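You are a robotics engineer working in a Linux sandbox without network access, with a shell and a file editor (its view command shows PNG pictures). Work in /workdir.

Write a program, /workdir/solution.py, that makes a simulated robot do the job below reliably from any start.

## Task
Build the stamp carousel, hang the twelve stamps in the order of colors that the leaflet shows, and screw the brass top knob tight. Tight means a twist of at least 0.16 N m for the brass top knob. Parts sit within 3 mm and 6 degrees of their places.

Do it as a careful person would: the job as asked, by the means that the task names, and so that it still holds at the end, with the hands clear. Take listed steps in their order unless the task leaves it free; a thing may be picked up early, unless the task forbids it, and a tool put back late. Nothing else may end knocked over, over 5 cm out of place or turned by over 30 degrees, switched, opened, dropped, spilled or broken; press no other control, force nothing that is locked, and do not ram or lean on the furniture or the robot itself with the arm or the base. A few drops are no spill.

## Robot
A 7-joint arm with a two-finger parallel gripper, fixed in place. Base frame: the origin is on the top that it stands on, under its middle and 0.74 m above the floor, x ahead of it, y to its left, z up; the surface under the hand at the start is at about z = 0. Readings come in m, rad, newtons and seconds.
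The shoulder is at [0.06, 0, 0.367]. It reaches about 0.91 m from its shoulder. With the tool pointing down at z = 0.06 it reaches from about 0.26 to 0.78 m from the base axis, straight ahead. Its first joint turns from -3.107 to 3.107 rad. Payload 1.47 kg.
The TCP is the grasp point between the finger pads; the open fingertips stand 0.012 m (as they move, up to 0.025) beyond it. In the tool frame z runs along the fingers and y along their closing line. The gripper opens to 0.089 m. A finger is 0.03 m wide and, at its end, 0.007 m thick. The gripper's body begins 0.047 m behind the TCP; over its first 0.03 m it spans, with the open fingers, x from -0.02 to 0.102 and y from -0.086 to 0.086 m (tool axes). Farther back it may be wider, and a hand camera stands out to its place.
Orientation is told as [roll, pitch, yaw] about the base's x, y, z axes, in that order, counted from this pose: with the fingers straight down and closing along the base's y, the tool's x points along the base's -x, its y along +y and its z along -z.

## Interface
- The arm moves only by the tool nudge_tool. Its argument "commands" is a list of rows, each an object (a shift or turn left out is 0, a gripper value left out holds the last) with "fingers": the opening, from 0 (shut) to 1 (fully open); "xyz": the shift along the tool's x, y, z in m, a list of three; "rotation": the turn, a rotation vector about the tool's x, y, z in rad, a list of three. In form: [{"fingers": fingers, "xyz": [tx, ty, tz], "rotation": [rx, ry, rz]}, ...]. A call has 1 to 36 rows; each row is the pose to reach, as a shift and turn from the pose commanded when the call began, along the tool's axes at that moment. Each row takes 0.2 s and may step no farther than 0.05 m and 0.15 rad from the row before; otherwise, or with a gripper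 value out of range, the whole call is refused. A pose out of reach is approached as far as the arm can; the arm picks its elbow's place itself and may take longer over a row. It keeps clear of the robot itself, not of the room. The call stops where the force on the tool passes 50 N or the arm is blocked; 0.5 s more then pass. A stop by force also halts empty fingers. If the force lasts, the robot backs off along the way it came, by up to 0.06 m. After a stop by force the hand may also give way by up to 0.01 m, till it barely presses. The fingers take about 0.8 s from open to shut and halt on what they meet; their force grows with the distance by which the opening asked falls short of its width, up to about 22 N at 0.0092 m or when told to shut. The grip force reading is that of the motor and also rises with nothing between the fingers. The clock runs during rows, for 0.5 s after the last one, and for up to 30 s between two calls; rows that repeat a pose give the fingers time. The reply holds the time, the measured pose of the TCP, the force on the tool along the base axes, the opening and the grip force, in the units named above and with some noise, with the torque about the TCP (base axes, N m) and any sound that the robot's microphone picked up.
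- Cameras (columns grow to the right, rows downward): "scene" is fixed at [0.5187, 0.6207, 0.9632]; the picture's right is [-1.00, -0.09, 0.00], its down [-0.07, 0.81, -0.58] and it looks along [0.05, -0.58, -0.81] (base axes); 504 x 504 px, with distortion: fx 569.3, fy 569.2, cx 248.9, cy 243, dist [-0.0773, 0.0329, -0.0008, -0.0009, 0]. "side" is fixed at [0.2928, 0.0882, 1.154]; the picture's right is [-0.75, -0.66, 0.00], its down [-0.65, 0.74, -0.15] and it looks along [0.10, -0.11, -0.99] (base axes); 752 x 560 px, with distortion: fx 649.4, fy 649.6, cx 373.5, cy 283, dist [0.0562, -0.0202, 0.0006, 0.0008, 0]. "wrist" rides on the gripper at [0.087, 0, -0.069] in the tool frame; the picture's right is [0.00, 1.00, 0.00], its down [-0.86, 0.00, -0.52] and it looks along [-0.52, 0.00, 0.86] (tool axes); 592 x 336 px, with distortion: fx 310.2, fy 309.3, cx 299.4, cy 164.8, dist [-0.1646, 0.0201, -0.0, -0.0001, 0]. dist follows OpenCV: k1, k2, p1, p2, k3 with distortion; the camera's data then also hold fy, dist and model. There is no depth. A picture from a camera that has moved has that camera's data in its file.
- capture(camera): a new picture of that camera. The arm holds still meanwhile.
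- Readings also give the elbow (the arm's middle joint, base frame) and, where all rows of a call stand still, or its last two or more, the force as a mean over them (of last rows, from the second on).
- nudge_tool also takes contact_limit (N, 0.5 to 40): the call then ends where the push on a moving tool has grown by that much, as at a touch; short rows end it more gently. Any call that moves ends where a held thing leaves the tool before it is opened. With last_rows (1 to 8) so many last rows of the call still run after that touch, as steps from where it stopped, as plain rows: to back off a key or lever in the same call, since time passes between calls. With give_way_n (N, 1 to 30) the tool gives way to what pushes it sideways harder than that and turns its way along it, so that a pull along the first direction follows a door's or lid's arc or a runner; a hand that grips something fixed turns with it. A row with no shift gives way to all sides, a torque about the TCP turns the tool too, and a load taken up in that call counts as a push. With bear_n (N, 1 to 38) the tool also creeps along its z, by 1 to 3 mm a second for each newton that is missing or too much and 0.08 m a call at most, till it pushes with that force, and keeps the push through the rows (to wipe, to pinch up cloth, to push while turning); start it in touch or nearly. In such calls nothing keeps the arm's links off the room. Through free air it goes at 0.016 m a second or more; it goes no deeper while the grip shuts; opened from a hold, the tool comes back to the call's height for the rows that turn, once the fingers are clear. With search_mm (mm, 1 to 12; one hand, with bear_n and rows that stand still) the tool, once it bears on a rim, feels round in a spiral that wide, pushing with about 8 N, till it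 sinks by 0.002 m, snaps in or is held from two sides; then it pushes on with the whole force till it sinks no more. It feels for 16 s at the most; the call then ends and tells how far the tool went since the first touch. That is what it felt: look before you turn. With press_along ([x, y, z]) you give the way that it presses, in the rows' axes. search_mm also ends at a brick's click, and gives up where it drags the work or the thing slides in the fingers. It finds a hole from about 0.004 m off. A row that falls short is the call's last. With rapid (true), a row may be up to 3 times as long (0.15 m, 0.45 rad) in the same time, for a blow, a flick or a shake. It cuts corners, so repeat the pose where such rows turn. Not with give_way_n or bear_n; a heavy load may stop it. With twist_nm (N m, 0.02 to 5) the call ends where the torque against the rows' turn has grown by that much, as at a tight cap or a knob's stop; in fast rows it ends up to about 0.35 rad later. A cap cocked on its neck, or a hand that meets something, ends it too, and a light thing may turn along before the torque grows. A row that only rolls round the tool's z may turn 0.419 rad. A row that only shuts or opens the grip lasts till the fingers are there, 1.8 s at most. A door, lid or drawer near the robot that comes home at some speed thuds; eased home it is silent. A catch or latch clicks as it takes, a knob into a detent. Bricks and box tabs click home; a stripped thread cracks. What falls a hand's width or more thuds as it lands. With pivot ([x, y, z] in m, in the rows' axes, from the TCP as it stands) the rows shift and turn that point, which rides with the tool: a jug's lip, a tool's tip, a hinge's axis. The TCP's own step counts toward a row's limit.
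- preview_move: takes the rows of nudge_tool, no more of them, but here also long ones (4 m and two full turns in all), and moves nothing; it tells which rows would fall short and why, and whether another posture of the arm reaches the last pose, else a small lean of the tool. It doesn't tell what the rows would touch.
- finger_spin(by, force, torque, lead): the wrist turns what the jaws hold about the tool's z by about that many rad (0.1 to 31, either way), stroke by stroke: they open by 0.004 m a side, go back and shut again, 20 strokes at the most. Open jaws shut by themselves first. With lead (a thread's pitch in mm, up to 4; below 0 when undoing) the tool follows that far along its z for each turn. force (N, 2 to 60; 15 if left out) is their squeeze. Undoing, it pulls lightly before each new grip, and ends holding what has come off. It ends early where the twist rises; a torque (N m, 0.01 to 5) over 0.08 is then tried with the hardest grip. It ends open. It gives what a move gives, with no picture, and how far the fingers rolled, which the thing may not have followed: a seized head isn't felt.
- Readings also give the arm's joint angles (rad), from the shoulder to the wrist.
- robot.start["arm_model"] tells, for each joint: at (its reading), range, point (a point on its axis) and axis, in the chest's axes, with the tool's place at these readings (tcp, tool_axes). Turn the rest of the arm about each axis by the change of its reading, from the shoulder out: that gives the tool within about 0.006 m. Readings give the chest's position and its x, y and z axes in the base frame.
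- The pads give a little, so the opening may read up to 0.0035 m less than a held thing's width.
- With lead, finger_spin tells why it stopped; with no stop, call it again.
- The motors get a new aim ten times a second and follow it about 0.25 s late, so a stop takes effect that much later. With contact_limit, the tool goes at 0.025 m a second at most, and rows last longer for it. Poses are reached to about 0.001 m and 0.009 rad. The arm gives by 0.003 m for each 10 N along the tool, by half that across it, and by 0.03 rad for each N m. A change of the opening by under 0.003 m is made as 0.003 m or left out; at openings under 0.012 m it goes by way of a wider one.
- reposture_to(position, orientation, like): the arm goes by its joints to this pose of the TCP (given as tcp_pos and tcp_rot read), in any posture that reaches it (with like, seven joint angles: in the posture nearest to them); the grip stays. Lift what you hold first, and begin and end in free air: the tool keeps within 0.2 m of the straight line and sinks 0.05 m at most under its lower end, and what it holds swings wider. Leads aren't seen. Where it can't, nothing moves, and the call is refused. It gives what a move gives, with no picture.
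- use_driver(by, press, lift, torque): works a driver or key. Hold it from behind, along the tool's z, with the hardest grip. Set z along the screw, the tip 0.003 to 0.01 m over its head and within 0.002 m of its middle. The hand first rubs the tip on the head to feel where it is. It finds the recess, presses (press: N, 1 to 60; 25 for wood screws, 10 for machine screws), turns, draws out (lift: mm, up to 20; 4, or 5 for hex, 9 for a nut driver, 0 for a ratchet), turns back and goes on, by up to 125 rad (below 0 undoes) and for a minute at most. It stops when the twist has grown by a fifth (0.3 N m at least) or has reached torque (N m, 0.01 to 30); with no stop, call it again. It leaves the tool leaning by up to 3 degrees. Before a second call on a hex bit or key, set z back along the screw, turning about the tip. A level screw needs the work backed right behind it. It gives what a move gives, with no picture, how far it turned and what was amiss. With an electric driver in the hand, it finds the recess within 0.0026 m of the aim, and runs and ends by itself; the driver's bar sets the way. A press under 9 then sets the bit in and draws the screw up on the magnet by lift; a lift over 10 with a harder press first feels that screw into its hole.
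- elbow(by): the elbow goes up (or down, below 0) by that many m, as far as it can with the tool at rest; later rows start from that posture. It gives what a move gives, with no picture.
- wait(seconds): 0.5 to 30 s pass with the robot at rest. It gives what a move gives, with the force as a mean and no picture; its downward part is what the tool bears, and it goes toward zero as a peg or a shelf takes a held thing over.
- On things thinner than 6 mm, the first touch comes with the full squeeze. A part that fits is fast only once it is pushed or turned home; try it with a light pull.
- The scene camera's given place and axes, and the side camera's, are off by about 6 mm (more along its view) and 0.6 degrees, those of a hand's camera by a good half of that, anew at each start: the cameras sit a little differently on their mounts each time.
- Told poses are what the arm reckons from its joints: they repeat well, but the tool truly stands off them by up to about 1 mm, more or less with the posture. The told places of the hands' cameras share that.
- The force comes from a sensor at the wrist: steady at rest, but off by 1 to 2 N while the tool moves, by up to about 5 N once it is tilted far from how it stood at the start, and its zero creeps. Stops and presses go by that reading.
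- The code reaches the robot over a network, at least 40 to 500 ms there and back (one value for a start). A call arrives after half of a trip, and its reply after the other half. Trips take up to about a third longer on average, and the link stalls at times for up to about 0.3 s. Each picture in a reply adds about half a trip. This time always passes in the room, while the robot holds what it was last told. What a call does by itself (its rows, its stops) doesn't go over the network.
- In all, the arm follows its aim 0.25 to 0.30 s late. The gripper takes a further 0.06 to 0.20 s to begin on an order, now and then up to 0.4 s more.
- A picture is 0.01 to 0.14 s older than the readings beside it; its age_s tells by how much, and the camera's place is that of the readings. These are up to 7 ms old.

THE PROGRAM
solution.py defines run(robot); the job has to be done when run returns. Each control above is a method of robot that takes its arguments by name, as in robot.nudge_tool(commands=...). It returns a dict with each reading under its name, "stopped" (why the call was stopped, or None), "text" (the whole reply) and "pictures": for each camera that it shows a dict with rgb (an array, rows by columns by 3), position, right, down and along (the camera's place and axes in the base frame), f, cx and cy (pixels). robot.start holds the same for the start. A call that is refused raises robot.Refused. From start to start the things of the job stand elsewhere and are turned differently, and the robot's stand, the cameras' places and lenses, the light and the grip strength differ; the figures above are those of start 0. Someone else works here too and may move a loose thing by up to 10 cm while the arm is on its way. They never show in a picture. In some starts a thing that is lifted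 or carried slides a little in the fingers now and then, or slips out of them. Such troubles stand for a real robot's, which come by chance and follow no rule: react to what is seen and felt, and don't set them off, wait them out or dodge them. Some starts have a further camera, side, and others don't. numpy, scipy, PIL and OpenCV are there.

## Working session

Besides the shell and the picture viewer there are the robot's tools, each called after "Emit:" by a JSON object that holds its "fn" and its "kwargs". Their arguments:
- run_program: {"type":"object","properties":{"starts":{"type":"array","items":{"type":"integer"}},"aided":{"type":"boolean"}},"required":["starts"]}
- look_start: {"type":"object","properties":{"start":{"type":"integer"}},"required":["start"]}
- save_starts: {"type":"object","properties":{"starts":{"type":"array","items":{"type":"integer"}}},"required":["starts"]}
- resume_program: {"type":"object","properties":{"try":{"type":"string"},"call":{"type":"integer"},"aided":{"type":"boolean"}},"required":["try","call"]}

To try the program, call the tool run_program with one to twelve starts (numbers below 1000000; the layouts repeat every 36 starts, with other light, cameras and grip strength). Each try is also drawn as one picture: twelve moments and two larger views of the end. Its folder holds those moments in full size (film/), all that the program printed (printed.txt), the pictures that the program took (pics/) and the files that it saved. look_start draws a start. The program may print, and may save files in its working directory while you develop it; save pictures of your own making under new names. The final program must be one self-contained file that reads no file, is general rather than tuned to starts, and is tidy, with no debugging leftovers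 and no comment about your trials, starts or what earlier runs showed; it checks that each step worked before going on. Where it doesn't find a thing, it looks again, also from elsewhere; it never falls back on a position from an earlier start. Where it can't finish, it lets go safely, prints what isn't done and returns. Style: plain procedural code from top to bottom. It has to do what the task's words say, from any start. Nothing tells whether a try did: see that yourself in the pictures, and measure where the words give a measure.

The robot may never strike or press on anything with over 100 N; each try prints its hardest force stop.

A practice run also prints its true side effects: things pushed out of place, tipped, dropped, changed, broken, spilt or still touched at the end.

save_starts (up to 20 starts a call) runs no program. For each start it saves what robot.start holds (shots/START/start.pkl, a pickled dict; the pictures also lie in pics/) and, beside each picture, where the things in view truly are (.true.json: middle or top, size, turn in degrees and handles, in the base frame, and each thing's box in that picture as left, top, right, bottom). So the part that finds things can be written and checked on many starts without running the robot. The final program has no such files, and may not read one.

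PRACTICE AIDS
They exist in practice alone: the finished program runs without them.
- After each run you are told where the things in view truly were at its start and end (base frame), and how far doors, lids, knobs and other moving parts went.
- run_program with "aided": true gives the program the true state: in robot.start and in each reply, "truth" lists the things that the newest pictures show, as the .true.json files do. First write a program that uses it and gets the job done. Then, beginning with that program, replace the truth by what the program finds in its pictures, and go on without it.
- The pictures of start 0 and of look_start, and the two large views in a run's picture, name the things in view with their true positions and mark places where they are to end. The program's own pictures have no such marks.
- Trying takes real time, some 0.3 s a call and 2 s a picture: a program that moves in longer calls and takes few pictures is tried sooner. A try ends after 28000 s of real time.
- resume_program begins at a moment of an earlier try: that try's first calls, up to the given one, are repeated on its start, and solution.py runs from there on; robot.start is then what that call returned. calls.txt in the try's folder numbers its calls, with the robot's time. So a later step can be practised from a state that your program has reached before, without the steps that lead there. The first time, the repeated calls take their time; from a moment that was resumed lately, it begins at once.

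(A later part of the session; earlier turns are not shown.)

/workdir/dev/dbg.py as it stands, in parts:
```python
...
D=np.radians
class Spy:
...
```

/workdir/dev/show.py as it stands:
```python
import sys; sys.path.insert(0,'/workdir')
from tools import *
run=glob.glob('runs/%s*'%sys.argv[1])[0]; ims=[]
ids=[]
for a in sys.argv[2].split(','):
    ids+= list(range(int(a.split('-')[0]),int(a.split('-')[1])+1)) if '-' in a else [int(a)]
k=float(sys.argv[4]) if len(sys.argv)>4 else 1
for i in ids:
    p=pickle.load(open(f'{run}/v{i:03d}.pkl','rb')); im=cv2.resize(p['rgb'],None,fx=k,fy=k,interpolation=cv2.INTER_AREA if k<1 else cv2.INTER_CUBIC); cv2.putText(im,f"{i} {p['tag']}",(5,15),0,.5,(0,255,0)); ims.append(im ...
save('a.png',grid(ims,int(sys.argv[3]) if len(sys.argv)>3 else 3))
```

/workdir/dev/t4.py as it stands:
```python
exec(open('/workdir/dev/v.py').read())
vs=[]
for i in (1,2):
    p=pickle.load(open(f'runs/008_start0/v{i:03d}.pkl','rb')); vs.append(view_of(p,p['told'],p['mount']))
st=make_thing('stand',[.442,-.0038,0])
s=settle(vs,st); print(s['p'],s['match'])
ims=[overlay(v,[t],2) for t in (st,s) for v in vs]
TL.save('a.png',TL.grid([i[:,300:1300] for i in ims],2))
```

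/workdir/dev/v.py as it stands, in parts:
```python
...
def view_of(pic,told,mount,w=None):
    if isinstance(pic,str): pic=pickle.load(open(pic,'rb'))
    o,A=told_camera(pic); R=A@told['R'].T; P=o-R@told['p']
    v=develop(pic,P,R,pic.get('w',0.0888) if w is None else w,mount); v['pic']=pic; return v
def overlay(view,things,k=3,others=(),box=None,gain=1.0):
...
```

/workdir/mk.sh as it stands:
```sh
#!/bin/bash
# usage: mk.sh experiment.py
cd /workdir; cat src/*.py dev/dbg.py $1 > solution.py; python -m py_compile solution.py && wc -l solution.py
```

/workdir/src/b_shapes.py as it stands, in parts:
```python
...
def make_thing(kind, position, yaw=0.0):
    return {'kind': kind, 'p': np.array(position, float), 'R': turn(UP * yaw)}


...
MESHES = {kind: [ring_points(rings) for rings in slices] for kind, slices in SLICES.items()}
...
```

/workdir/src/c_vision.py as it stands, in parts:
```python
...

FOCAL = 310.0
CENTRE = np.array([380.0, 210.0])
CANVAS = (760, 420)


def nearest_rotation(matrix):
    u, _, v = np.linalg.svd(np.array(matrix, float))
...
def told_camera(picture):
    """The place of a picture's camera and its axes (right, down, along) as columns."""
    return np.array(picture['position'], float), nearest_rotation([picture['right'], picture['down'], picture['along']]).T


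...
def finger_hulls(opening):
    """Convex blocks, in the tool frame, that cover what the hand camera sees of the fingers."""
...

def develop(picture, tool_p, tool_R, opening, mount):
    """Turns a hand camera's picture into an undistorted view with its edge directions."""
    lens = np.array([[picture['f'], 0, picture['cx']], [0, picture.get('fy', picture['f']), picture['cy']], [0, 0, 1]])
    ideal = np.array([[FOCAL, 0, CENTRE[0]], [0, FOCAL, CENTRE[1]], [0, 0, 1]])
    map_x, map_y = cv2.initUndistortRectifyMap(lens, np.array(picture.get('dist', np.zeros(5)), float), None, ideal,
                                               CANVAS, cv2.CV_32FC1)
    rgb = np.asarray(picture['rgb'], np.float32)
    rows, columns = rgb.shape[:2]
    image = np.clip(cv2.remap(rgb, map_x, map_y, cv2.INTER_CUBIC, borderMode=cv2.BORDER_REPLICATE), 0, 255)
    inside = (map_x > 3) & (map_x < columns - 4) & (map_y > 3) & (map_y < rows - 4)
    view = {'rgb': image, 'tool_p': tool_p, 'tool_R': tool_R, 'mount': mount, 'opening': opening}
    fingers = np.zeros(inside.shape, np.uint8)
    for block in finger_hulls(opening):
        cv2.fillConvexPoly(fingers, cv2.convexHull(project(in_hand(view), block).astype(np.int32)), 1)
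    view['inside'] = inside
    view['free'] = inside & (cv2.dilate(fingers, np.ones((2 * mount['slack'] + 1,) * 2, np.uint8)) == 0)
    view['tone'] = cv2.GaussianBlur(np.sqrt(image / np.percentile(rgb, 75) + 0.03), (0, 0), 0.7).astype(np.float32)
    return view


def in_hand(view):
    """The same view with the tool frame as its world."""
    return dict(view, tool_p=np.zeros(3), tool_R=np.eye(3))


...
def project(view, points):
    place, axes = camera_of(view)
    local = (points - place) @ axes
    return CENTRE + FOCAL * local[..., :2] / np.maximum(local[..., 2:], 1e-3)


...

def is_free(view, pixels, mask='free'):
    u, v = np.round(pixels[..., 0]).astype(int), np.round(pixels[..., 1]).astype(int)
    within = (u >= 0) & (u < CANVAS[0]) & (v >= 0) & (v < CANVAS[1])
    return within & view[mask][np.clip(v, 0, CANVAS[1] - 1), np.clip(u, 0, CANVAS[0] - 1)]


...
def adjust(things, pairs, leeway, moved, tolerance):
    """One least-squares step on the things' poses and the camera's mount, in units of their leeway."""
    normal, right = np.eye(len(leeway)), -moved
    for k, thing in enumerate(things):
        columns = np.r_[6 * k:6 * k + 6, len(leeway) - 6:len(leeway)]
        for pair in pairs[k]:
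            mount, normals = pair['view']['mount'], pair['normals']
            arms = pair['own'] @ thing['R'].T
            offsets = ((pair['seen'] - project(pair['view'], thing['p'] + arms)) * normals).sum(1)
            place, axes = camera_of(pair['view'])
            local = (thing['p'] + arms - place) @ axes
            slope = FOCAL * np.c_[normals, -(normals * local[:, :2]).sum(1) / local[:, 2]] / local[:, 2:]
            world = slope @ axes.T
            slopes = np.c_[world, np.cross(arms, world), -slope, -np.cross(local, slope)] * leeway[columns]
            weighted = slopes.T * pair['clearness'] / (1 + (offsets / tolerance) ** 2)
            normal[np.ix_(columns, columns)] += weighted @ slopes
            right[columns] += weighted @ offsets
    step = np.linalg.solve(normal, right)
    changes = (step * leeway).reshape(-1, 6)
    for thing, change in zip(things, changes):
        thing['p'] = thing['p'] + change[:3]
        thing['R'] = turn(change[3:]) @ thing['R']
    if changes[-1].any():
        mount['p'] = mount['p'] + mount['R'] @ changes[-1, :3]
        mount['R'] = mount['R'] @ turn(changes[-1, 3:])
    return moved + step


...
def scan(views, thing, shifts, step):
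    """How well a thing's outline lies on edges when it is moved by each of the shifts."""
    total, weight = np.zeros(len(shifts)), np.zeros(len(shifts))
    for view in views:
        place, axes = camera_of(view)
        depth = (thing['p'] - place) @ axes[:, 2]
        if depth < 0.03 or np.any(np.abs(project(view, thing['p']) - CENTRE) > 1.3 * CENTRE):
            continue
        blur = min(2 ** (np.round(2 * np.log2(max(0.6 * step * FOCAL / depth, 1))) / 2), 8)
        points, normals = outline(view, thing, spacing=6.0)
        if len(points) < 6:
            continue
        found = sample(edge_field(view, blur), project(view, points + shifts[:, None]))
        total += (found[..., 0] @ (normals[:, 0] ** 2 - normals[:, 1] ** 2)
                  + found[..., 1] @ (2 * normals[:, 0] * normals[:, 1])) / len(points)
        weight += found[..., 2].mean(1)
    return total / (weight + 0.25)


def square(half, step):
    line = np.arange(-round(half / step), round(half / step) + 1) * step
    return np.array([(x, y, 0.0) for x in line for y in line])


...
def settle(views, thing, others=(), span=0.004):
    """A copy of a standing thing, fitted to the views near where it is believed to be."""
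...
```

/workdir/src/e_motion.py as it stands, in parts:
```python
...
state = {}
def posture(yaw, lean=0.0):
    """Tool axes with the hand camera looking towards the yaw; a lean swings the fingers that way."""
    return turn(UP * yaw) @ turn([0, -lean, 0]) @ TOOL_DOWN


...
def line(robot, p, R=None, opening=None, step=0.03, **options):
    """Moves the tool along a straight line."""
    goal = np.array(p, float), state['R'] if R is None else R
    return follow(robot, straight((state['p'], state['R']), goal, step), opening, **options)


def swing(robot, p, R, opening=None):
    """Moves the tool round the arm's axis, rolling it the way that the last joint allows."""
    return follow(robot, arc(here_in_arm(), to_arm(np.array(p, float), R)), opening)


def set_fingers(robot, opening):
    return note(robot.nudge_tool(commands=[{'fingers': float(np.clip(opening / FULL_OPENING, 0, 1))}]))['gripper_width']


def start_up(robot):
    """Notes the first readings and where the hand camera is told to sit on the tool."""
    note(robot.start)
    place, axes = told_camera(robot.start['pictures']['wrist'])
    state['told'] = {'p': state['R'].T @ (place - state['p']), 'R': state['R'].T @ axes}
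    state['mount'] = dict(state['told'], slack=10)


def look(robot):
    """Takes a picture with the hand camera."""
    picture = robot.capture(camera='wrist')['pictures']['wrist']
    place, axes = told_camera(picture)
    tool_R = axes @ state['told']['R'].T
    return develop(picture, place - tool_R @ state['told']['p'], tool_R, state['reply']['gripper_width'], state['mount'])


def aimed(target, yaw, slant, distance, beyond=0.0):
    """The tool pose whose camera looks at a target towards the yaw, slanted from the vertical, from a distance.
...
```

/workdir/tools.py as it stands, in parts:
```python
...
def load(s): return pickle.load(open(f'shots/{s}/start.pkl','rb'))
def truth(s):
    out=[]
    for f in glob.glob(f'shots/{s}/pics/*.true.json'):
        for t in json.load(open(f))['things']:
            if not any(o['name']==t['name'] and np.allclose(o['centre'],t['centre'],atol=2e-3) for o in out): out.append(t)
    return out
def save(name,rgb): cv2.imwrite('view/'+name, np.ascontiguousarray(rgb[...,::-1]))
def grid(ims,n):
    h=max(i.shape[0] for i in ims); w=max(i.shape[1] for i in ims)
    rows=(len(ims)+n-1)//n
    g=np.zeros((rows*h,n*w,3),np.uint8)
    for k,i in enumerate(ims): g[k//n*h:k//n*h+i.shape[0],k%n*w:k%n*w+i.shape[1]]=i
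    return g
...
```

View /workdir/view/a.png

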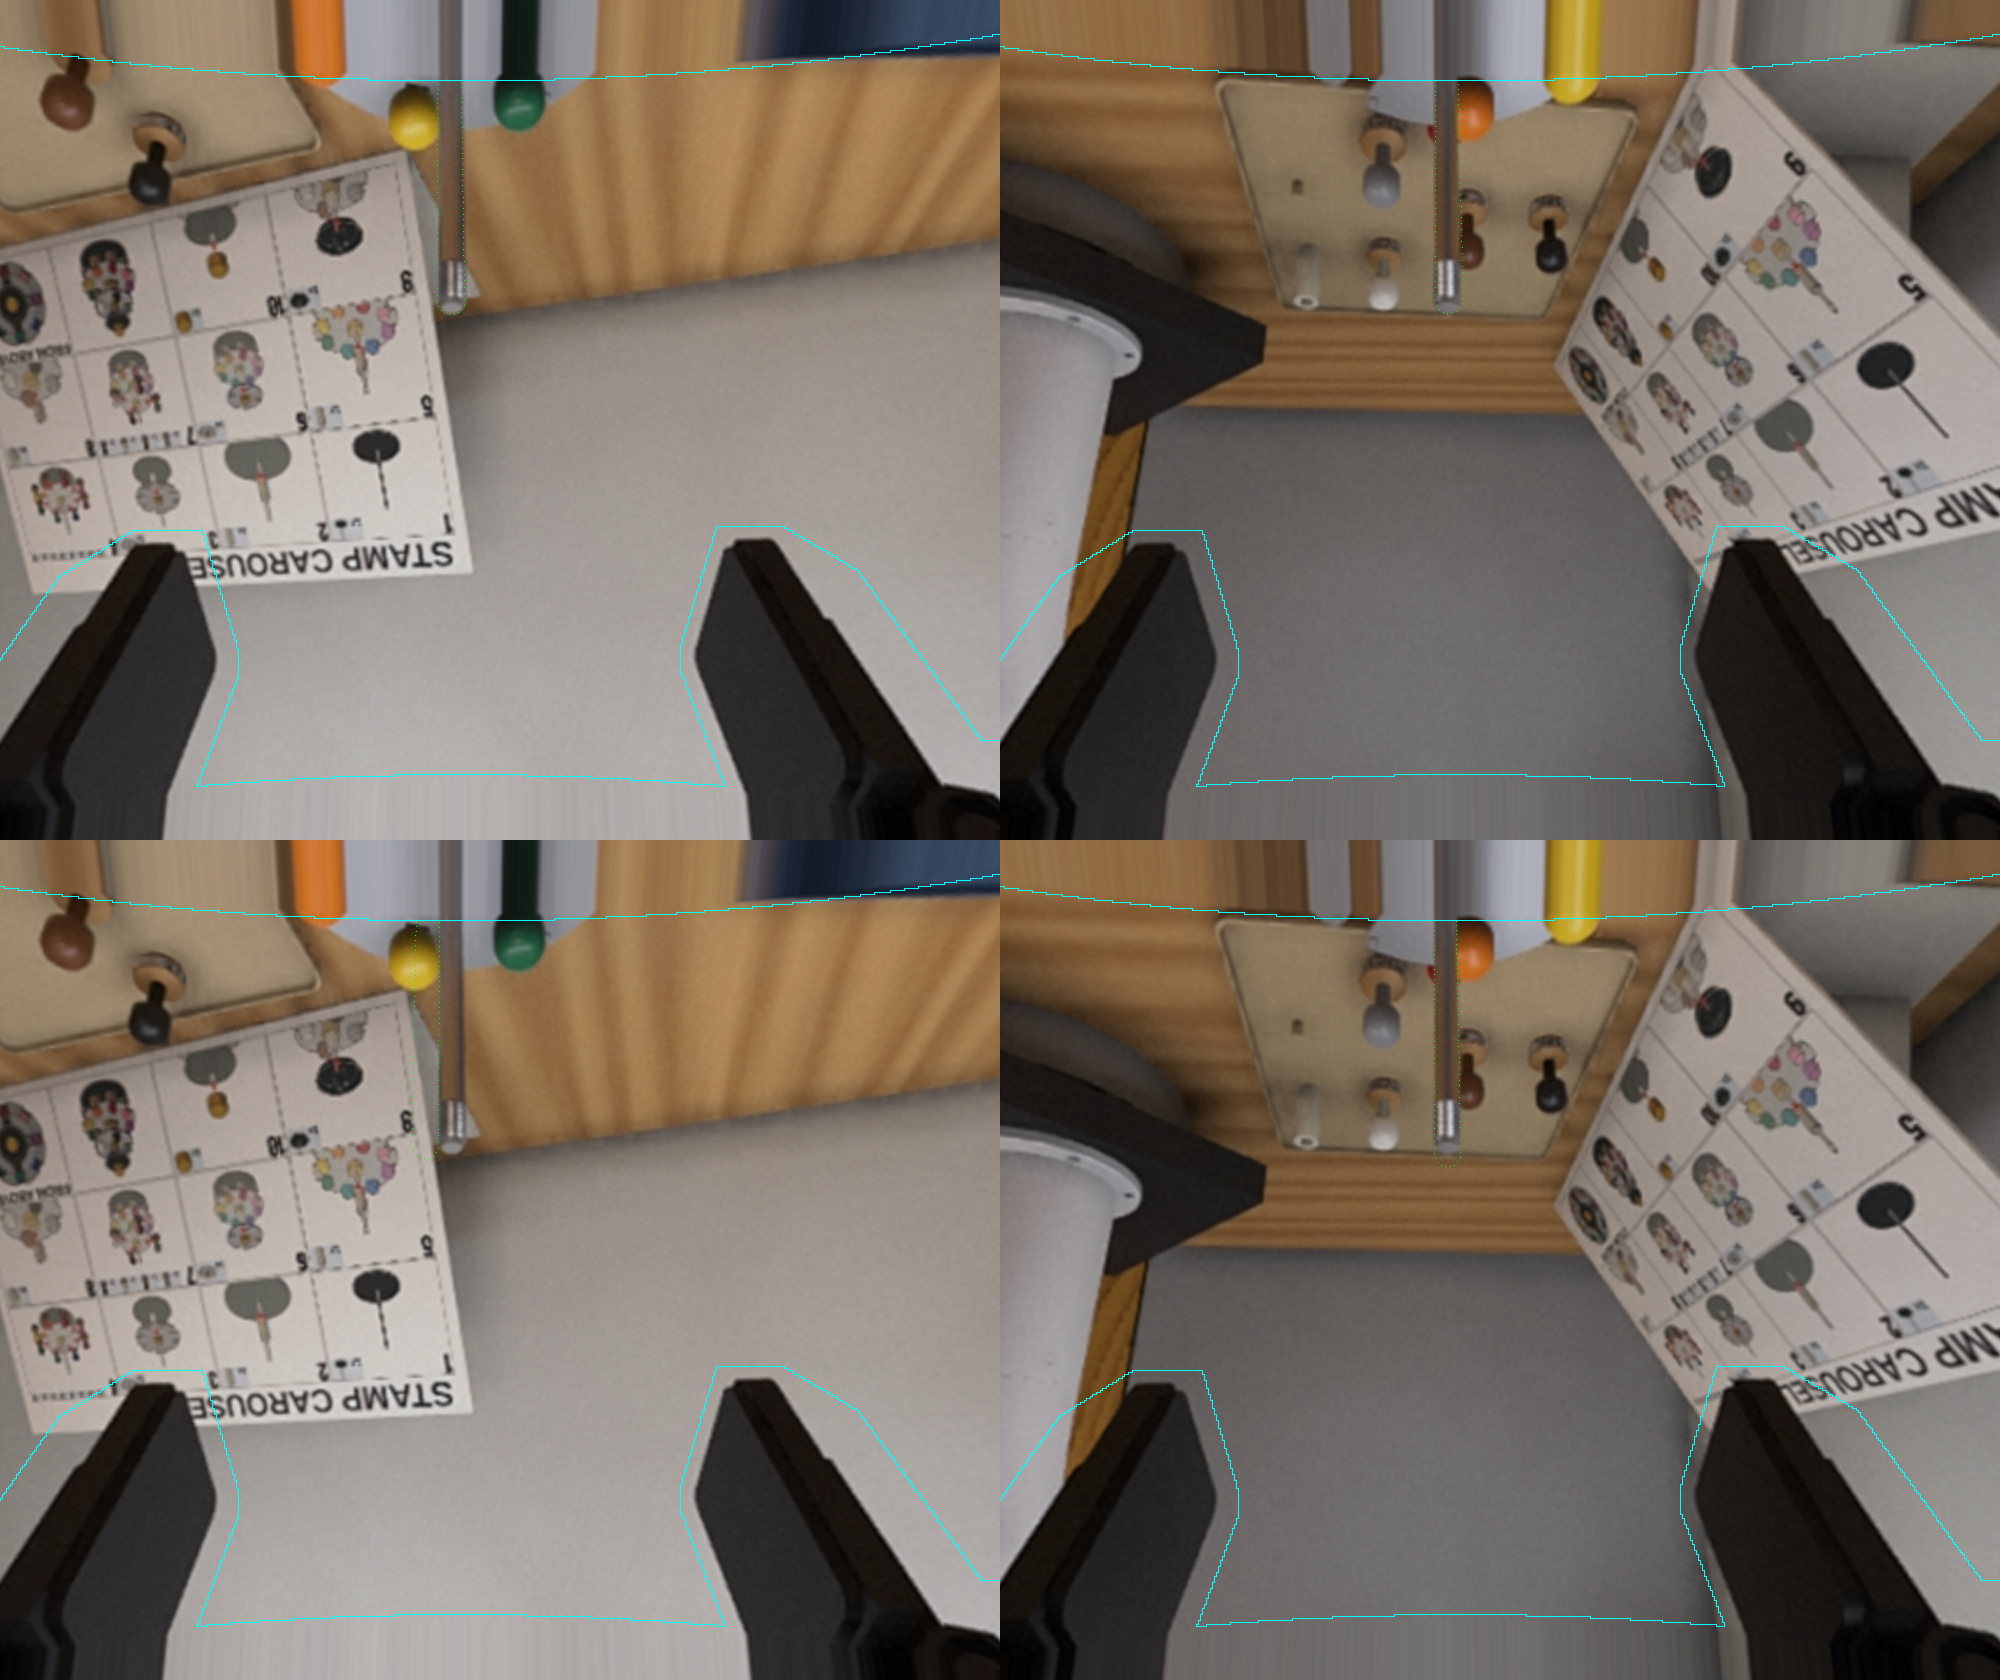

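```bash
cd /workdir && cat >> dev/t4.py <<'E'
print([project(v,st['p']) for v in vs], scan(vs,st,square(.004,.002),.001))
ims=[]
for s in (5,12,3):
    d=TL.load(s); print(s,d['tcp_pos'],list(d['pictures']),[ (t['name'],np.round(t['centre'],3)) for t in TL.truth(s) if 'sleeve' in t['name'] or 'stand' in t['name'] or 'base' in t['name']])
    ims.append(d['pictures']['scene']['rgb'])
print([t['name'] for t in TL.truth(0)]); print([t for t in TL.truth(0) if 'leaf' in t['name'] or 'tray' in t['name']])
TL.save('a.png',TL.grid(ims,3))
E
python dev/t4.py
```

```text
[ 0.4364 -0.0095  0.    ] 0.58305
[array([373.5574, -80.6388]), array([371.3243, -83.4632])] [0. 0. 0. 0. 0. 0. 0. 0. 0. 0. 0. 0. 0. 0. 0. 0. 0. 0. 0. 0. 0. 0. 0. 0. 0.]
5 [0.3885, 0.2513, 0.3542] ['scene', 'wrist', 'side'] [('carousel stand', array([0.414, 0.022, 0.115])), ('long sleeve', array([ 0.203, -0.062,  0.029])), ('long sleeve', array([ 0.146, -0.118,  0.029]))]
12 [0.0529, 0.376, 0.2523] ['scene', 'wrist', 'side'] [('carousel stand', array([0.31 , 0.424, 0.115])), ('long sleeve', array([0.237, 0.2  , 0.029])), ('long sleeve', array([0.237, 0.12 , 0.029]))]
3 [0.2495, -0.2692, 0.3295] ['scene', 'wrist', 'side'] [('carousel stand', array([0.503, 0.027, 0.115])), ('long sleeve', array([ 0.274, -0.062,  0.029])), ('long sleeve', array([ 0.217, -0.118,  0.029]))]
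['carousel stand', 'long sleeve', 'large stamp rack', 'red stamp', 'orange stamp', 'yellow stamp', 'green stamp', 'teal stamp', 'blue stamp', 'purple stamp', 'pink stamp', 'long sleeve', 'small stamp rack', 'black stamp', 'white stamp', 'brown stamp']
[]
```

View /workdir/view/a.png

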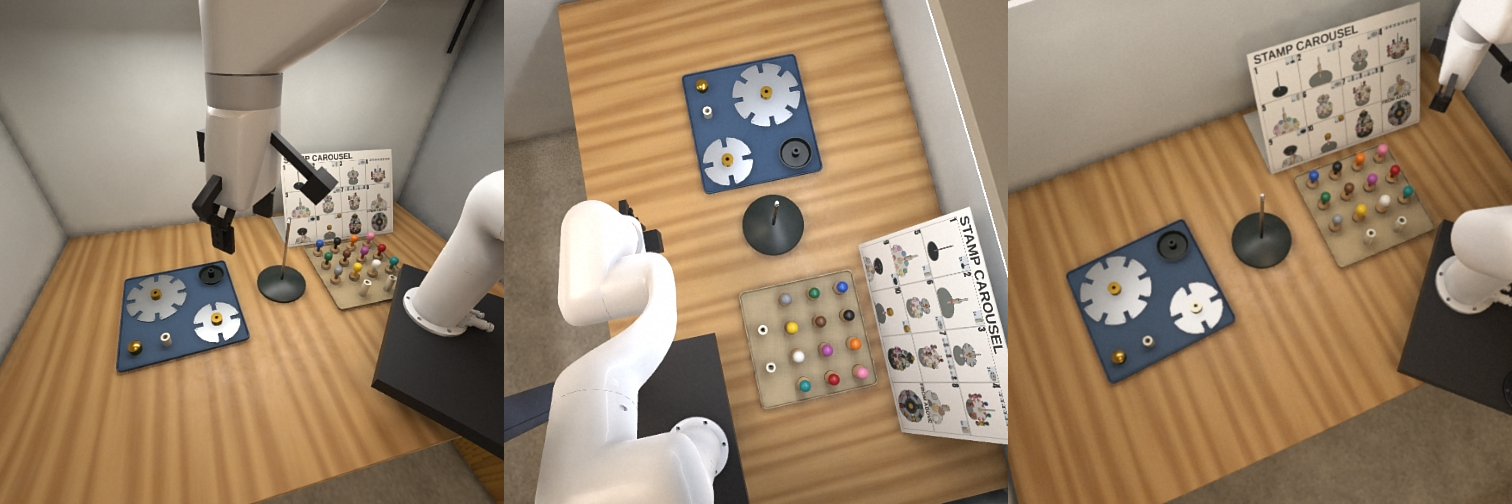

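```bash
cd /workdir && python - <<'E'
s=open('src/c_vision.py').read()
a=s.index('def develop('); b=s.index('def in_hand(')
s=s[:a]+'''def develop(picture, focal, size):
    """Turns a picture into an undistorted view with the given focal length and size."""
    lens = np.array([[picture['f'], 0, picture['cx']], [0, picture.get('fy', picture['f']), picture['cy']], [0, 0, 1]])
    centre = np.array(size) / 2
    ideal = np.array([[focal, 0, centre[0]], [0, focal, centre[1]], [0, 0, 1]])
    map_x, map_y = cv2.initUndistortRectifyMap(lens, np.array(picture.get('dist', np.zeros(5)), float), None, ideal,
                                               size, cv2.CV_32FC1)
    rgb = np.asarray(picture['rgb'], np.float32)
    rows, columns = rgb.shape[:2]
    image = np.clip(cv2.remap(rgb, map_x, map_y, cv2.INTER_CUBIC, borderMode=cv2.BORDER_REPLICATE), 0, 255)
    inside = (map_x > 3) & (map_x < columns - 4) & (map_y > 3) & (map_y < rows - 4)
    tone = cv2.GaussianBlur(np.sqrt(image / np.percentile(rgb, 75) + 0.03), (0, 0), 0.7).astype(np.float32)
    return {'rgb': image, 'tone': tone, 'free': inside, 'focal': focal, 'centre': centre}


def fixed_view(picture):
    place, axes = told_camera(picture)
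    view = develop(picture, picture['f'], np.shape(picture['rgb'])[1::-1])
    return dict(view, tool_p=np.zeros(3), tool_R=np.eye(3), mount={'p': place, 'R': axes})


def hand_view(picture, told, mount, opening):
    """A view from the hand camera, with the fingers masked; told is the mount that the picture's data assume."""
    place, axes = told_camera(picture)
    tool_R = axes @ told['R'].T
    view = dict(develop(picture, 310.0, (760, 420)), tool_p=place - tool_R @ told['p'], tool_R=tool_R, mount=mount)
    fingers = np.zeros(view['free'].shape, np.uint8)
    for block in finger_hulls(opening):
        cv2.fillConvexPoly(fingers, cv2.convexHull(project(in_hand(view), block).astype(np.int32)), 1)
    view['free'] &= cv2.dilate(fingers, np.ones((2 * mount['slack'] + 1,) * 2, np.uint8)) == 0
    return view


'''+s[b:]
s=s.replace('''FOCAL = 310.0
CENTRE = np.array([380.0, 210.0])
CANVAS = (760, 420)


''','')
s=s.replace("return CENTRE + FOCAL * local","return view['centre'] + view['focal'] * local")
s=s.replace('''def is_free(view, pixels, mask='free'):
    u, v = np.round(pixels[..., 0]).astype(int), np.round(pixels[..., 1]).astype(int)
    within = (u >= 0) & (u < CANVAS[0]) & (v >= 0) & (v < CANVAS[1])
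    return within & view[mask][np.clip(v, 0, CANVAS[1] - 1), np.clip(u, 0, CANVAS[0] - 1)]''','''def is_free(view, pixels):
    rows, columns = view['free'].shape
    u, v = np.round(pixels[..., 0]).astype(int), np.round(pixels[..., 1]).astype(int)
    within = (u >= 0) & (u < columns) & (v >= 0) & (v < rows)
    return within & view['free'][np.clip(v, 0, rows - 1), np.clip(u, 0, columns - 1)]''')
s=s.replace("slope = FOCAL * np.c_","slope = pair['view']['focal'] * np.c_")
s=s.replace('''        depth = (thing['p'] - place) @ axes[:, 2]
        if depth < 0.03 or np.any(np.abs(project(view, thing['p']) - CENTRE) > 1.3 * CENTRE):
            continue
        blur = min(2 ** (np.round(2 * np.log2(max(0.6 * step * FOCAL / depth, 1))) / 2), 8)
''','''        ends = thing['p'] + np.outer([0, HEIGHTS[thing['kind']]], thing['R'][:, 2])
        depth = np.mean((ends - place) @ axes[:, 2])
        if depth < 0.03 or np.all(np.abs(project(view, ends) / view['centre'] - 1).max(1) > 1.3):
            continue
        blur = min(2 ** (np.round(2 * np.log2(max(0.6 * step * view['focal'] / depth, 1))) / 2), 8)
''')
open('src/c_vision.py','w').write(s)
s=open('src/b_shapes.py').read()
s+="HEIGHTS = {kind: max(mesh[:, 2].max() for mesh in meshes) for kind, meshes in MESHES.items()}\n"
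open('src/b_shapes.py','w').write(s)
s=open('src/e_motion.py').read()
s=s.replace('''    place, axes = told_camera(picture)
    tool_R = axes @ state['told']['R'].T
    return develop(picture, place - tool_R @ state['told']['p'], tool_R, state['reply']['gripper_width'], state['mount'])
''','''    return hand_view(picture, state['told'], state['mount'], state['reply']['gripper_width'])
''')
open('src/e_motion.py','w').write(s)
s=open('dev/v.py').read()
s=s.replace('''    o,A=told_camera(pic); R=A@told['R'].T; P=o-R@told['p']
    v=develop(pic,P,R,pic.get('w',0.0888) if w is None else w,mount); v['pic']=pic; return v''','''    v=hand_view(pic,told,mount,pic.get('w',0.0888) if w is None else w); v['pic']=pic; return v
def views_of(run,ids,mount=None):
    d=glob.glob('/workdir/runs/%s*'%run)[0]; out=[]
    for i in ids:
        p=pickle.load(open(f'{d}/v{i:03d}.pkl','rb')); out.append(view_of(p,p['told'],mount or p['mount']))
    return out''')
open('dev/v.py','w').write(s)
E
grep -n "FOCAL\|CENTRE\|CANVAS" src/*.py; python dev/t4.py | head -2
cat > dev/e3.py <<'E'
def run(robot):
    robot=Spy(robot); start_up(robot)
    X=np.array([.146,-.118,.004])
    line(robot,[*state['p'][:2],.36])
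    swing(robot,np.array([.4,-.05,.38]),posture(D(-100),0))
    state['tag']='plate'
    for yaw,sl,d in ((-170,45,.25),(-135,60,.22),(-150,72,.2)):
        p,R=aimed(X+[0,0,.05],D(yaw),D(sl),d,0.2); print(p)
        swing(robot,[*p[:2],max(p[2],state['p'][2])],R); line(robot,p,R,contact_limit=8); look(robot)
    R=posture(D(-178),D(22)); G=np.array([0,0,.016]); h=.036
    line(robot,state['p']+[0,0,.05])
    swing(robot,X+[0.05,0,h+.12]-R@G,R,opening=.036); look(robot)
    line(robot,X+[0.03,0,h+.05]-R@G,R,contact_limit=5); v=look(robot)
    t=settle([v],make_thing('long sleeve',X),span=.008); print(t['p'],t['match'])
    line(robot,X+[0.02,0,h+.01]-R@G,R,step=.005,contact_limit=4); look(robot)
    line(robot,X+[0,0,h]-R@G,R,step=.005,contact_limit=4); look(robot)
    set_fingers(robot,0); look(robot)
    line(robot,state['p']+[0,0,.03],step=.003,contact_limit=4); look(robot)
    line(robot,state['p']+[0.03,0,0],step=.003,contact_limit=4); look(robot)
    robot.capture(camera='scene'); robot.capture(camera='side')
E
./mk.sh dev/e3.py
```

```text
[ 0.442  -0.0031  0.    ] 0.83946174
[array([373.5574, -80.6388]), array([371.3243, -83.4632])] [0.21   0.1269 0.1367 0.1179 0.1384 0.0787 0.2717 0.205  0.1648 0.2454 0.1181 0.0747 0.4003 0.3157 0.1179 0.1864 0.2719 0.0597 0.1795 0.1973 0.1748 0.0734 0.0789 0.0474 0.2043]
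586 solution.py
```

Emit:
{"fn": "run_program", "kwargs": {"starts": [5], "aided": true}}

```text
start 5: the program ran to its end; ended at 42 s after 28 calls; force stops 0; side effects: sc sleeve is still touched; picture: runs/009_start5/film.png
truly, at the start (base frame, m): carousel stand middle [0.414, 0.022, 0.115], turned -159.0 degrees; long sleeve middle [0.203, -0.062, 0.029], turned -135.0 degrees; large stamp rack middle [0.676, 0.253, 0.014], turned -131.0 degrees; red stamp middle [0.197, -0.243, 0.032], turned -135.0 degrees; orange stamp middle [0.284, -0.243, 0.032], turned -135.0 degrees; yellow stamp middle [0.24, -0.112, 0.032], turned -135.0 degrees; green stamp middle [0.328, -0.112, 0.032], turned -135.0 degrees; teal stamp middle [0.153, -0.199, 0.032], turned -135.0 degrees; blue stamp middle [0.372, -0.156, 0.032], turned -135.0 degrees; purple stamp middle [0.24, -0.199, 0.032], turned -135.0 degrees; pink stamp middle [0.24, -0.287, 0.032], turned -135.0 degrees; long sleeve middle [0.146, -0.118, 0.029], turned -135.0 degrees; small stamp rack middle [0.49, 0.225, 0.014], turned -131.0 degrees; black stamp middle [0.328, -0.199, 0.032], turned -135.0 degrees; white stamp middle [0.197, -0.156, 0.032], turned -135.0 degrees; brown stamp middle [0.284, -0.156, 0.032], turned -135.0 degrees
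truly, at the end (base frame, m): carousel stand middle [0.414, 0.022, 0.115], turned -159.0 degrees; long sleeve middle [0.232, -0.061, 0.029], turned -136.0 degrees; large stamp rack middle [0.676, 0.253, 0.014], turned -131.0 degrees; red stamp middle [0.222, -0.243, 0.032], turned -136.0 degrees; orange stamp middle [0.31, -0.244, 0.032], turned -136.0 degrees; yellow stamp middle [0.269, -0.112, 0.032], turned -136.0 degrees; green stamp middle [0.356, -0.114, 0.032], turned -136.0 degrees; teal stamp middle [0.179, -0.198, 0.032], turned -136.0 degrees; blue stamp middle [0.399, -0.158, 0.032], turned -136.0 degrees; purple stamp middle [0.267, -0.2, 0.032], turned -136.0 degrees; pink stamp middle [0.265, -0.288, 0.032], turned -136.0 degrees; long sleeve middle [0.176, -0.117, 0.033], turned -134.0 degrees; small stamp rack middle [0.49, 0.225, 0.014], turned -131.0 degrees; black stamp middle [0.355, -0.201, 0.032], turned -136.0 degrees; white stamp middle [0.224, -0.155, 0.032], turned -136.0 degrees; brown stamp middle [0.312, -0.157, 0.032], turned -136.0 degrees
4, 0.15, 2.9, -0.35, 1.29, -0.44]
   [7] nudge2 t19 [0.2039, -0.0619, 0.1666] [-0.002, -0.707, -2.355] F [-0.1, 0.1, 0.1] M [-0.04, 0.0, 0.01] w 0.0889 0.0 q [0.0, -0.28, 0.16, 2.92, -0.4, 1.13, -0.36]
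   [8] picture v002 wrist plate
[ 0.2185 -0.0776  0.1411]
   [9] nudge4 t21 [0.2185, -0.0777, 0.1661] [-0.002, -0.911, -2.618] F [0.1, 0.2, -0.1] M [-0.05, 0.05, 0.03] w 0.0889 0.1 q [-0.08, 0.06, 0.12, 2.66, -0.4, 1.3, -0.2]
   [10] nudge1 t23 [0.2182, -0.0779, 0.1417] [0.0, -0.911, -2.616] F [0.0, 0.1, -0.1] M [-0.03, 0.02, 0.02] w 0.0889 0.0 q [-0.08, 0.14, 0.11, 2.66, -0.43, 1.22, -0.16]
   [11] picture v003 wrist plate
   [12] nudge2 t24 [0.2185, -0.0778, 0.1916] [0.0, -0.907, -2.615] F [0.3, 0.0, -0.1] M [-0.03, 0.05, -0.01] w 0.0889 0.1 q [-0.08, -0.03, 0.12, 2.66, -0.38, 1.38, -0.24]
   [13] nudge7 t26 [0.2021, -0.1176, 0.1746] [0.01, -0.387, -3.114] F [-0.2, 0.1, 0.0] M [-0.02, -0.03, 0.03] w 0.0356 0.1 q [-0.32, -0.46, -0.18, 2.93, -0.31, 1.03, -0.28]
   [14] picture v004 wrist plate
   [15] nudge4 t30 [0.1817, -0.1182, 0.1053] [-0.002, -0.386, -3.108] F [-0.1, 0.1, -0.1] M [-0.02, 0.0, 0.03] w 0.0356 0.1 q [-0.39, -0.19, -0.22, 3.02, -0.43, 0.67, -0.24]
   [16] picture v005 wrist plate
[ 0.1503 -0.1181  0.004 ] 0.82340544
   [17] nudge10 t33 [0.1727, -0.1178, 0.0647] [-0.007, -0.379, -3.098] F [0.0, 0.1, 0.0] M [-0.03, 0.0, 0.02] w 0.0356 0.1 q [-0.42, 0.05, -0.24, 3.01, -0.56, 0.44, -0.16]
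   [18] picture v006 wrist plate
   [19] nudge6 t35 [0.1515, -0.1173, 0.0555] [-0.002, -0.388, -3.109] F [0.0, 0.0, -0.1] M [0.0, 0.0, 0.03] w 0.0356 0.1 q [-0.45, 0.09, -0.31, 3.04, -0.72, 0.38, -0.08]
   [20] picture v007 wrist plate
   [21] nudge1 t36 [0.1514, -0.1172, 0.0545] [0.007, -0.382, -3.11] F [0.0, 0.0, -0.3] M [-0.01, 0.02, 0.03] w 0.0191 27.8 q [-0.45, 0.1, -0.32, 3.04, -0.75, 0.36, -0.05] mean force: [0.01, 0.06, -0.17]
   [22] picture v008 wrist plate
   [23] nudge11 t38 [0.1518, -0.1174, 0.0589] [0.007, -0.382, -3.11] F [0.0, 0.1, -0.5] M [-0.03, 0.02, 0.02] w 0.0191 27.8 q [-0.45, 0.06, -0.31, 3.05, -0.73, 0.39, -0.08] out of reach, approached as far as the arm can: row 3 (row 3: the arm would meet the robot's body; short by 0.003 m and 0.0 rad)
   [24] picture v009 wrist plate
   [25] nudge11 t41 [0.1814, -0.1169, 0.0585] [0.005, -0.389, -3.11] F [-2.4, 0.6, 0.1] M [-0.01, 0.08, 0.03] w 0.0191 28.0 q [-0.4, 0.11, -0.22, 2.98, -0.55, 0.42, -0.12]
   [26] picture v010 wrist plate
   [27] picture v011 scene plate
   [28] picture v012 side plate
```

```bash
cd /workdir && head -8 runs/009_start5/printed.txt | cut -c1-250; python dev/show.py 009 1-10 3
```

```text
   [1] nudge1 t1 [0.3883, 0.251, 0.3595] [0.0, -0.002, 0.0] F [0.1, 0.1, -0.1] M [-0.02, 0.02, -0.01] w 0.0889 0.1 q [0.68, -0.21, -0.03, 2.17, -0.01, 1.18, -2.48]
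   [2] nudge14 t4 [0.3999, -0.0502, 0.3803] [-0.007, 0.002, -1.747] F [0.2, 0.1, -0.1] M [-0.02, 0.02, 0.0] w 0.0889 0.2 q [0.15, -0.47, -0.24, 2.32, -0.11, 1.29, -1.44]
[ 0.2149 -0.1071  0.2047]
   [3] nudge11 t7 [0.2152, -0.1069, 0.3795] [0.003, -0.436, -2.965] F [-0.1, 0.0, 0.0] M [-0.01, 0.0, 0.03] w 0.0889 0.0 q [-0.24, -0.7, -0.06, 2.48, -0.23, 1.76, -0.45]
   [4] nudge7 t15 [0.2144, -0.1074, 0.2045] [0.002, -0.442, -2.972] F [-0.2, 0.0, -0.3] M [-0.01, 0.0, 0.02] w 0.0889 0.0 q [-0.25, -0.48, -0.11, 2.86, -0.29, 1.18, -0.35]
   [5] picture v001 wrist plate
[ 0.2037 -0.062   0.1665]
   [6] nudge6 t17 [0.2034, -0.0617, 0.2046] [-0.002, -0.705, -2.353] F [-0.1, 0.0, 0.0] M [-0.03, 0.0, 0.0] w 0.0889 0.0 q [0.02, -0.44, 0.15, 2.9, -0.35, 1.29, -0.44]
```

View /workdir/view/a.png

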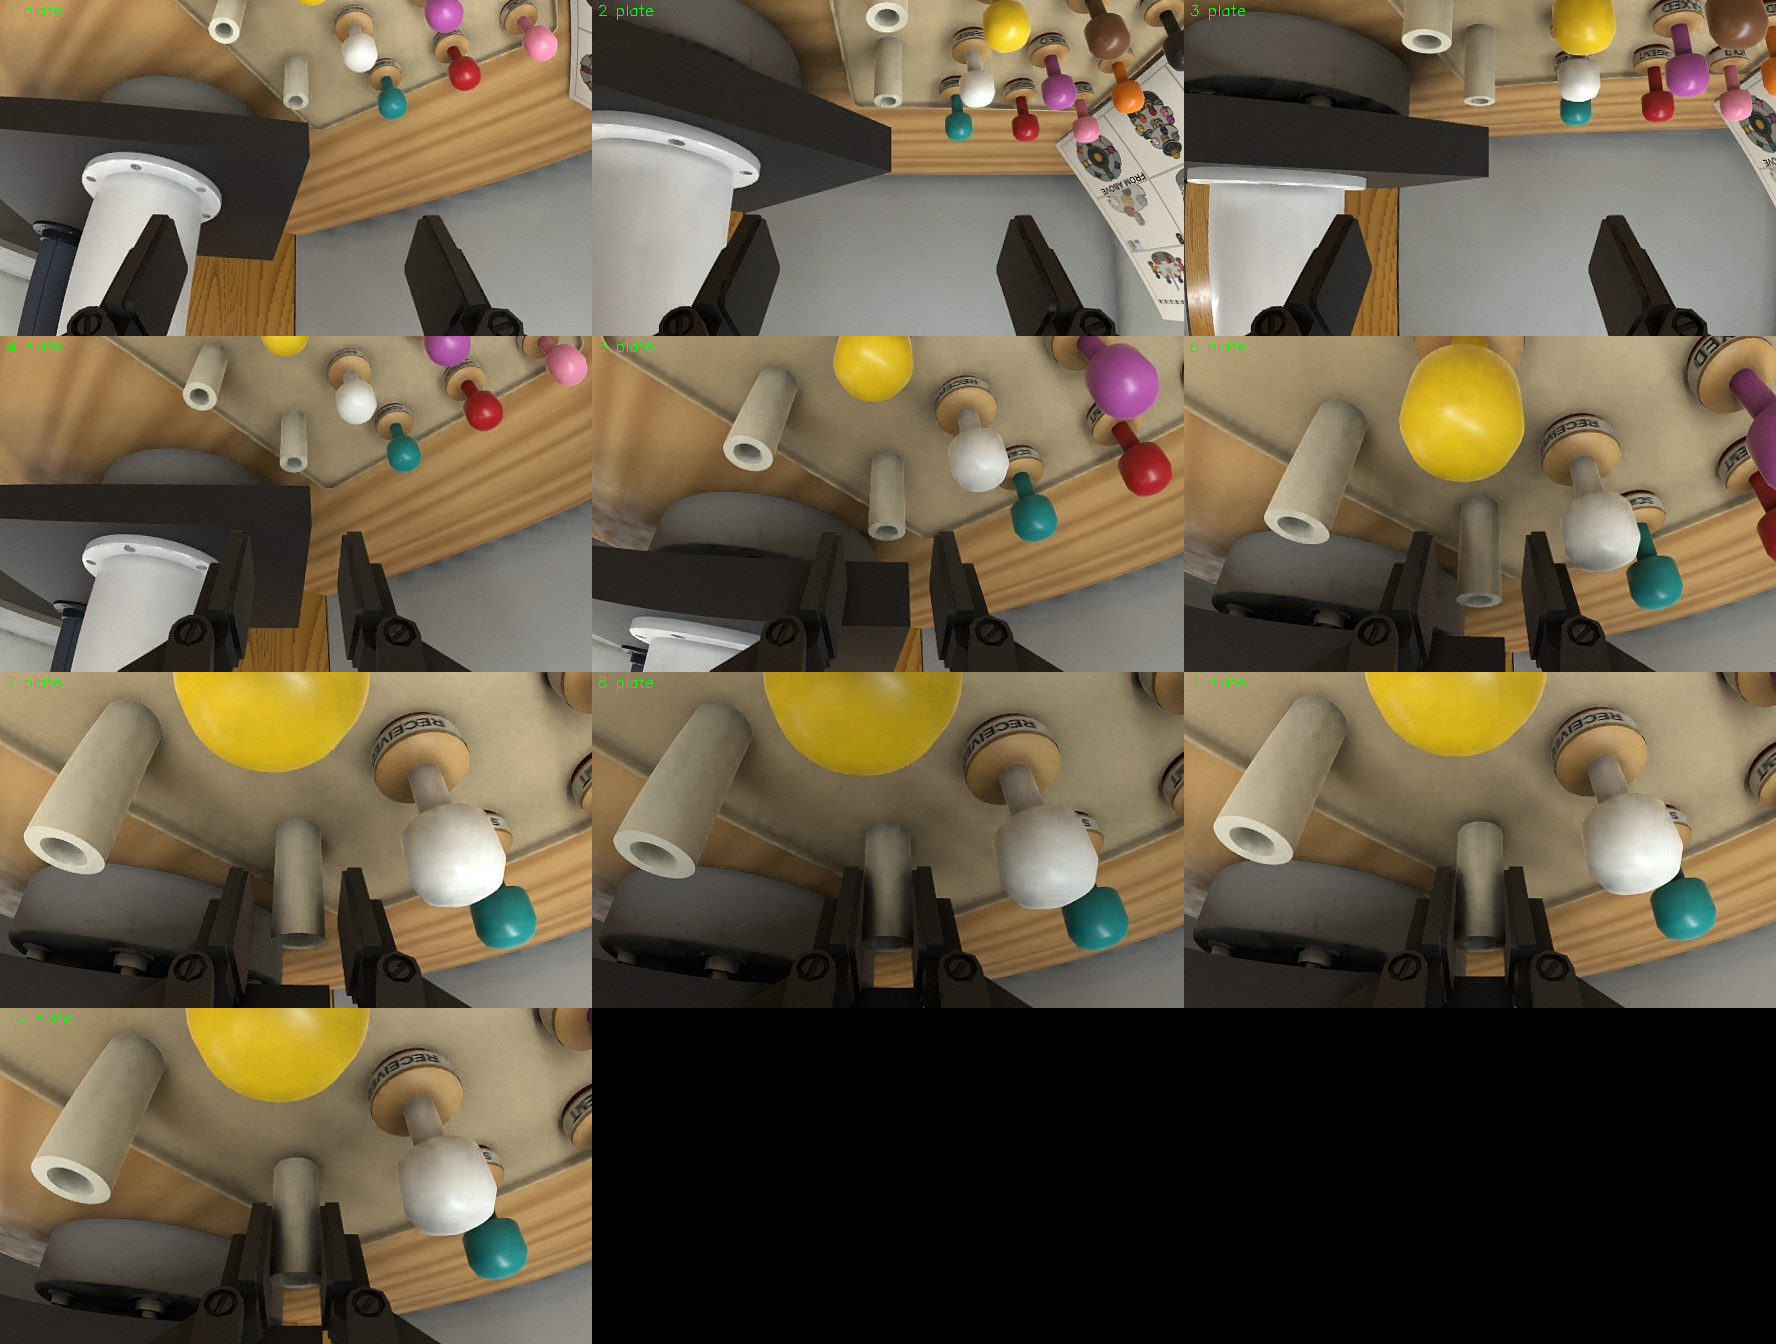

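```bash
cd /workdir && sed -n '1,3p;275,286p' runs/008_start0/calls.txt | cut -c1-160; wc -l runs/008_start0/calls.txt; tail -32 runs/008_start0/printed.txt | cut -c1-330 | tail -14
```

```text
1 1.2 s nudge_tool
2 4.1 s nudge_tool
3 4.9 s nudge_tool
275 439.4 s nudge_tool
276 440.6 s nudge_tool
277 440.7 s capture
278 442.2 s nudge_tool
279 444.9 s nudge_tool
280 448.0 s nudge_tool
281 449.0 s nudge_tool
282 449.1 s capture
283 450.2 s nudge_tool
284 451.6 s nudge_tool
285 451.7 s capture
286 456.6 s nudge_tool
348 runs/008_start0/calls.txt
G [0.0002 0.0004 0.0241]
   [120] nudge4 t537 [0.5725, 0.2015, 0.0632] [0.002, 0.0, -1.049] F [0.2, -0.7, -1.4] M [0.1, 0.02, 0.01] w 0.028 21.6 q [0.23, 0.7, 0.15, 1.89, -0.18, 0.56, -1.6]
   [121] nudge10 t539 [0.5726, 0.2026, 0.3142] [-0.005, -0.005, -1.049] F [0.0, -0.2, -1.5] M [0.02, 0.01, 0.01] w 0.028 22.3 q [0.17, 0.29, 0.23, 1.71, -0.08, 1.15, -1.66]
   [122] nudge13 t543 [0.4371, -0.0097, 0.3057] [0.002, 0.002, -2.616] F [0.3, -0.2, -1.3] M [0.04, 0.05, 0.01] w 0.028 21.8 q [-0.06, -0.29, 0.04, 2.4, 0.01, 1.03, -0.56]
   [123] nudge1 t543 [0.4364, -0.0099, 0.2786] [-0.009, 0.0, -2.615] F [0.0, 0.0, -1.1] M [0.0, 0.0, 0.02] w 0.028 22.1 q [-0.06, -0.25, 0.03, 2.45, 0.02, 0.95, -0.57]
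   [124] picture v031 wrist thread knob
   [125] nudge2 t545 [0.4362, -0.0095, 0.2633] [0.007, 0.002, -2.62] F [0.1, -0.2, -1.4] M [0.02, 0.03, 0.01] w 0.028 21.6 q [-0.06, -0.23, 0.04, 2.48, 0.0, 0.89, -0.55]
   [126] nudge6 t546 [0.4367, -0.0095, 0.2584] [0.007, 0.003, -2.62] F [0.2, -0.3, -0.2] M [0.04, 0.02, 0.01] w 0.028 21.8 q [-0.06, -0.22, 0.04, 2.49, 0.0, 0.87, -0.55] stopped in row 4: the force on the tool changed by as much as was asked; the commanded pose now lies on the row's line, as far along as the tool got
seated at 0.22930024737601773 expected 0.22
   [127] picture v032 wrist thread knob
   [128] finge0 t567 [0.4371, -0.009, 0.2558] [0.0, 0.003, -2.801] F [0.2, -0.5, -0.3] M [0.08, 0.03, 0.02] w 0.0 17.8 q [-0.05, -0.22, 0.02, 2.49, 0.01, 0.87, -0.37] mean force: [0.24, -0.27, -0.38] fingers rolled: 3.316 strokes: 2 stopped: the grip shut on nothing
   [129] picture v033 wrist screw
   [130] nudge4 t569 [0.4369, -0.0092, 0.3349] [0.0, 0.003, -2.801] F [0.1, -0.2, -0.5] M [0.03, 0.0, 0.01] w 0.0 17.5 q [-0.04, -0.32, 0.02, 2.34, 0.01, 1.11, -0.37]
   [131] picture v034 wrist screw
```

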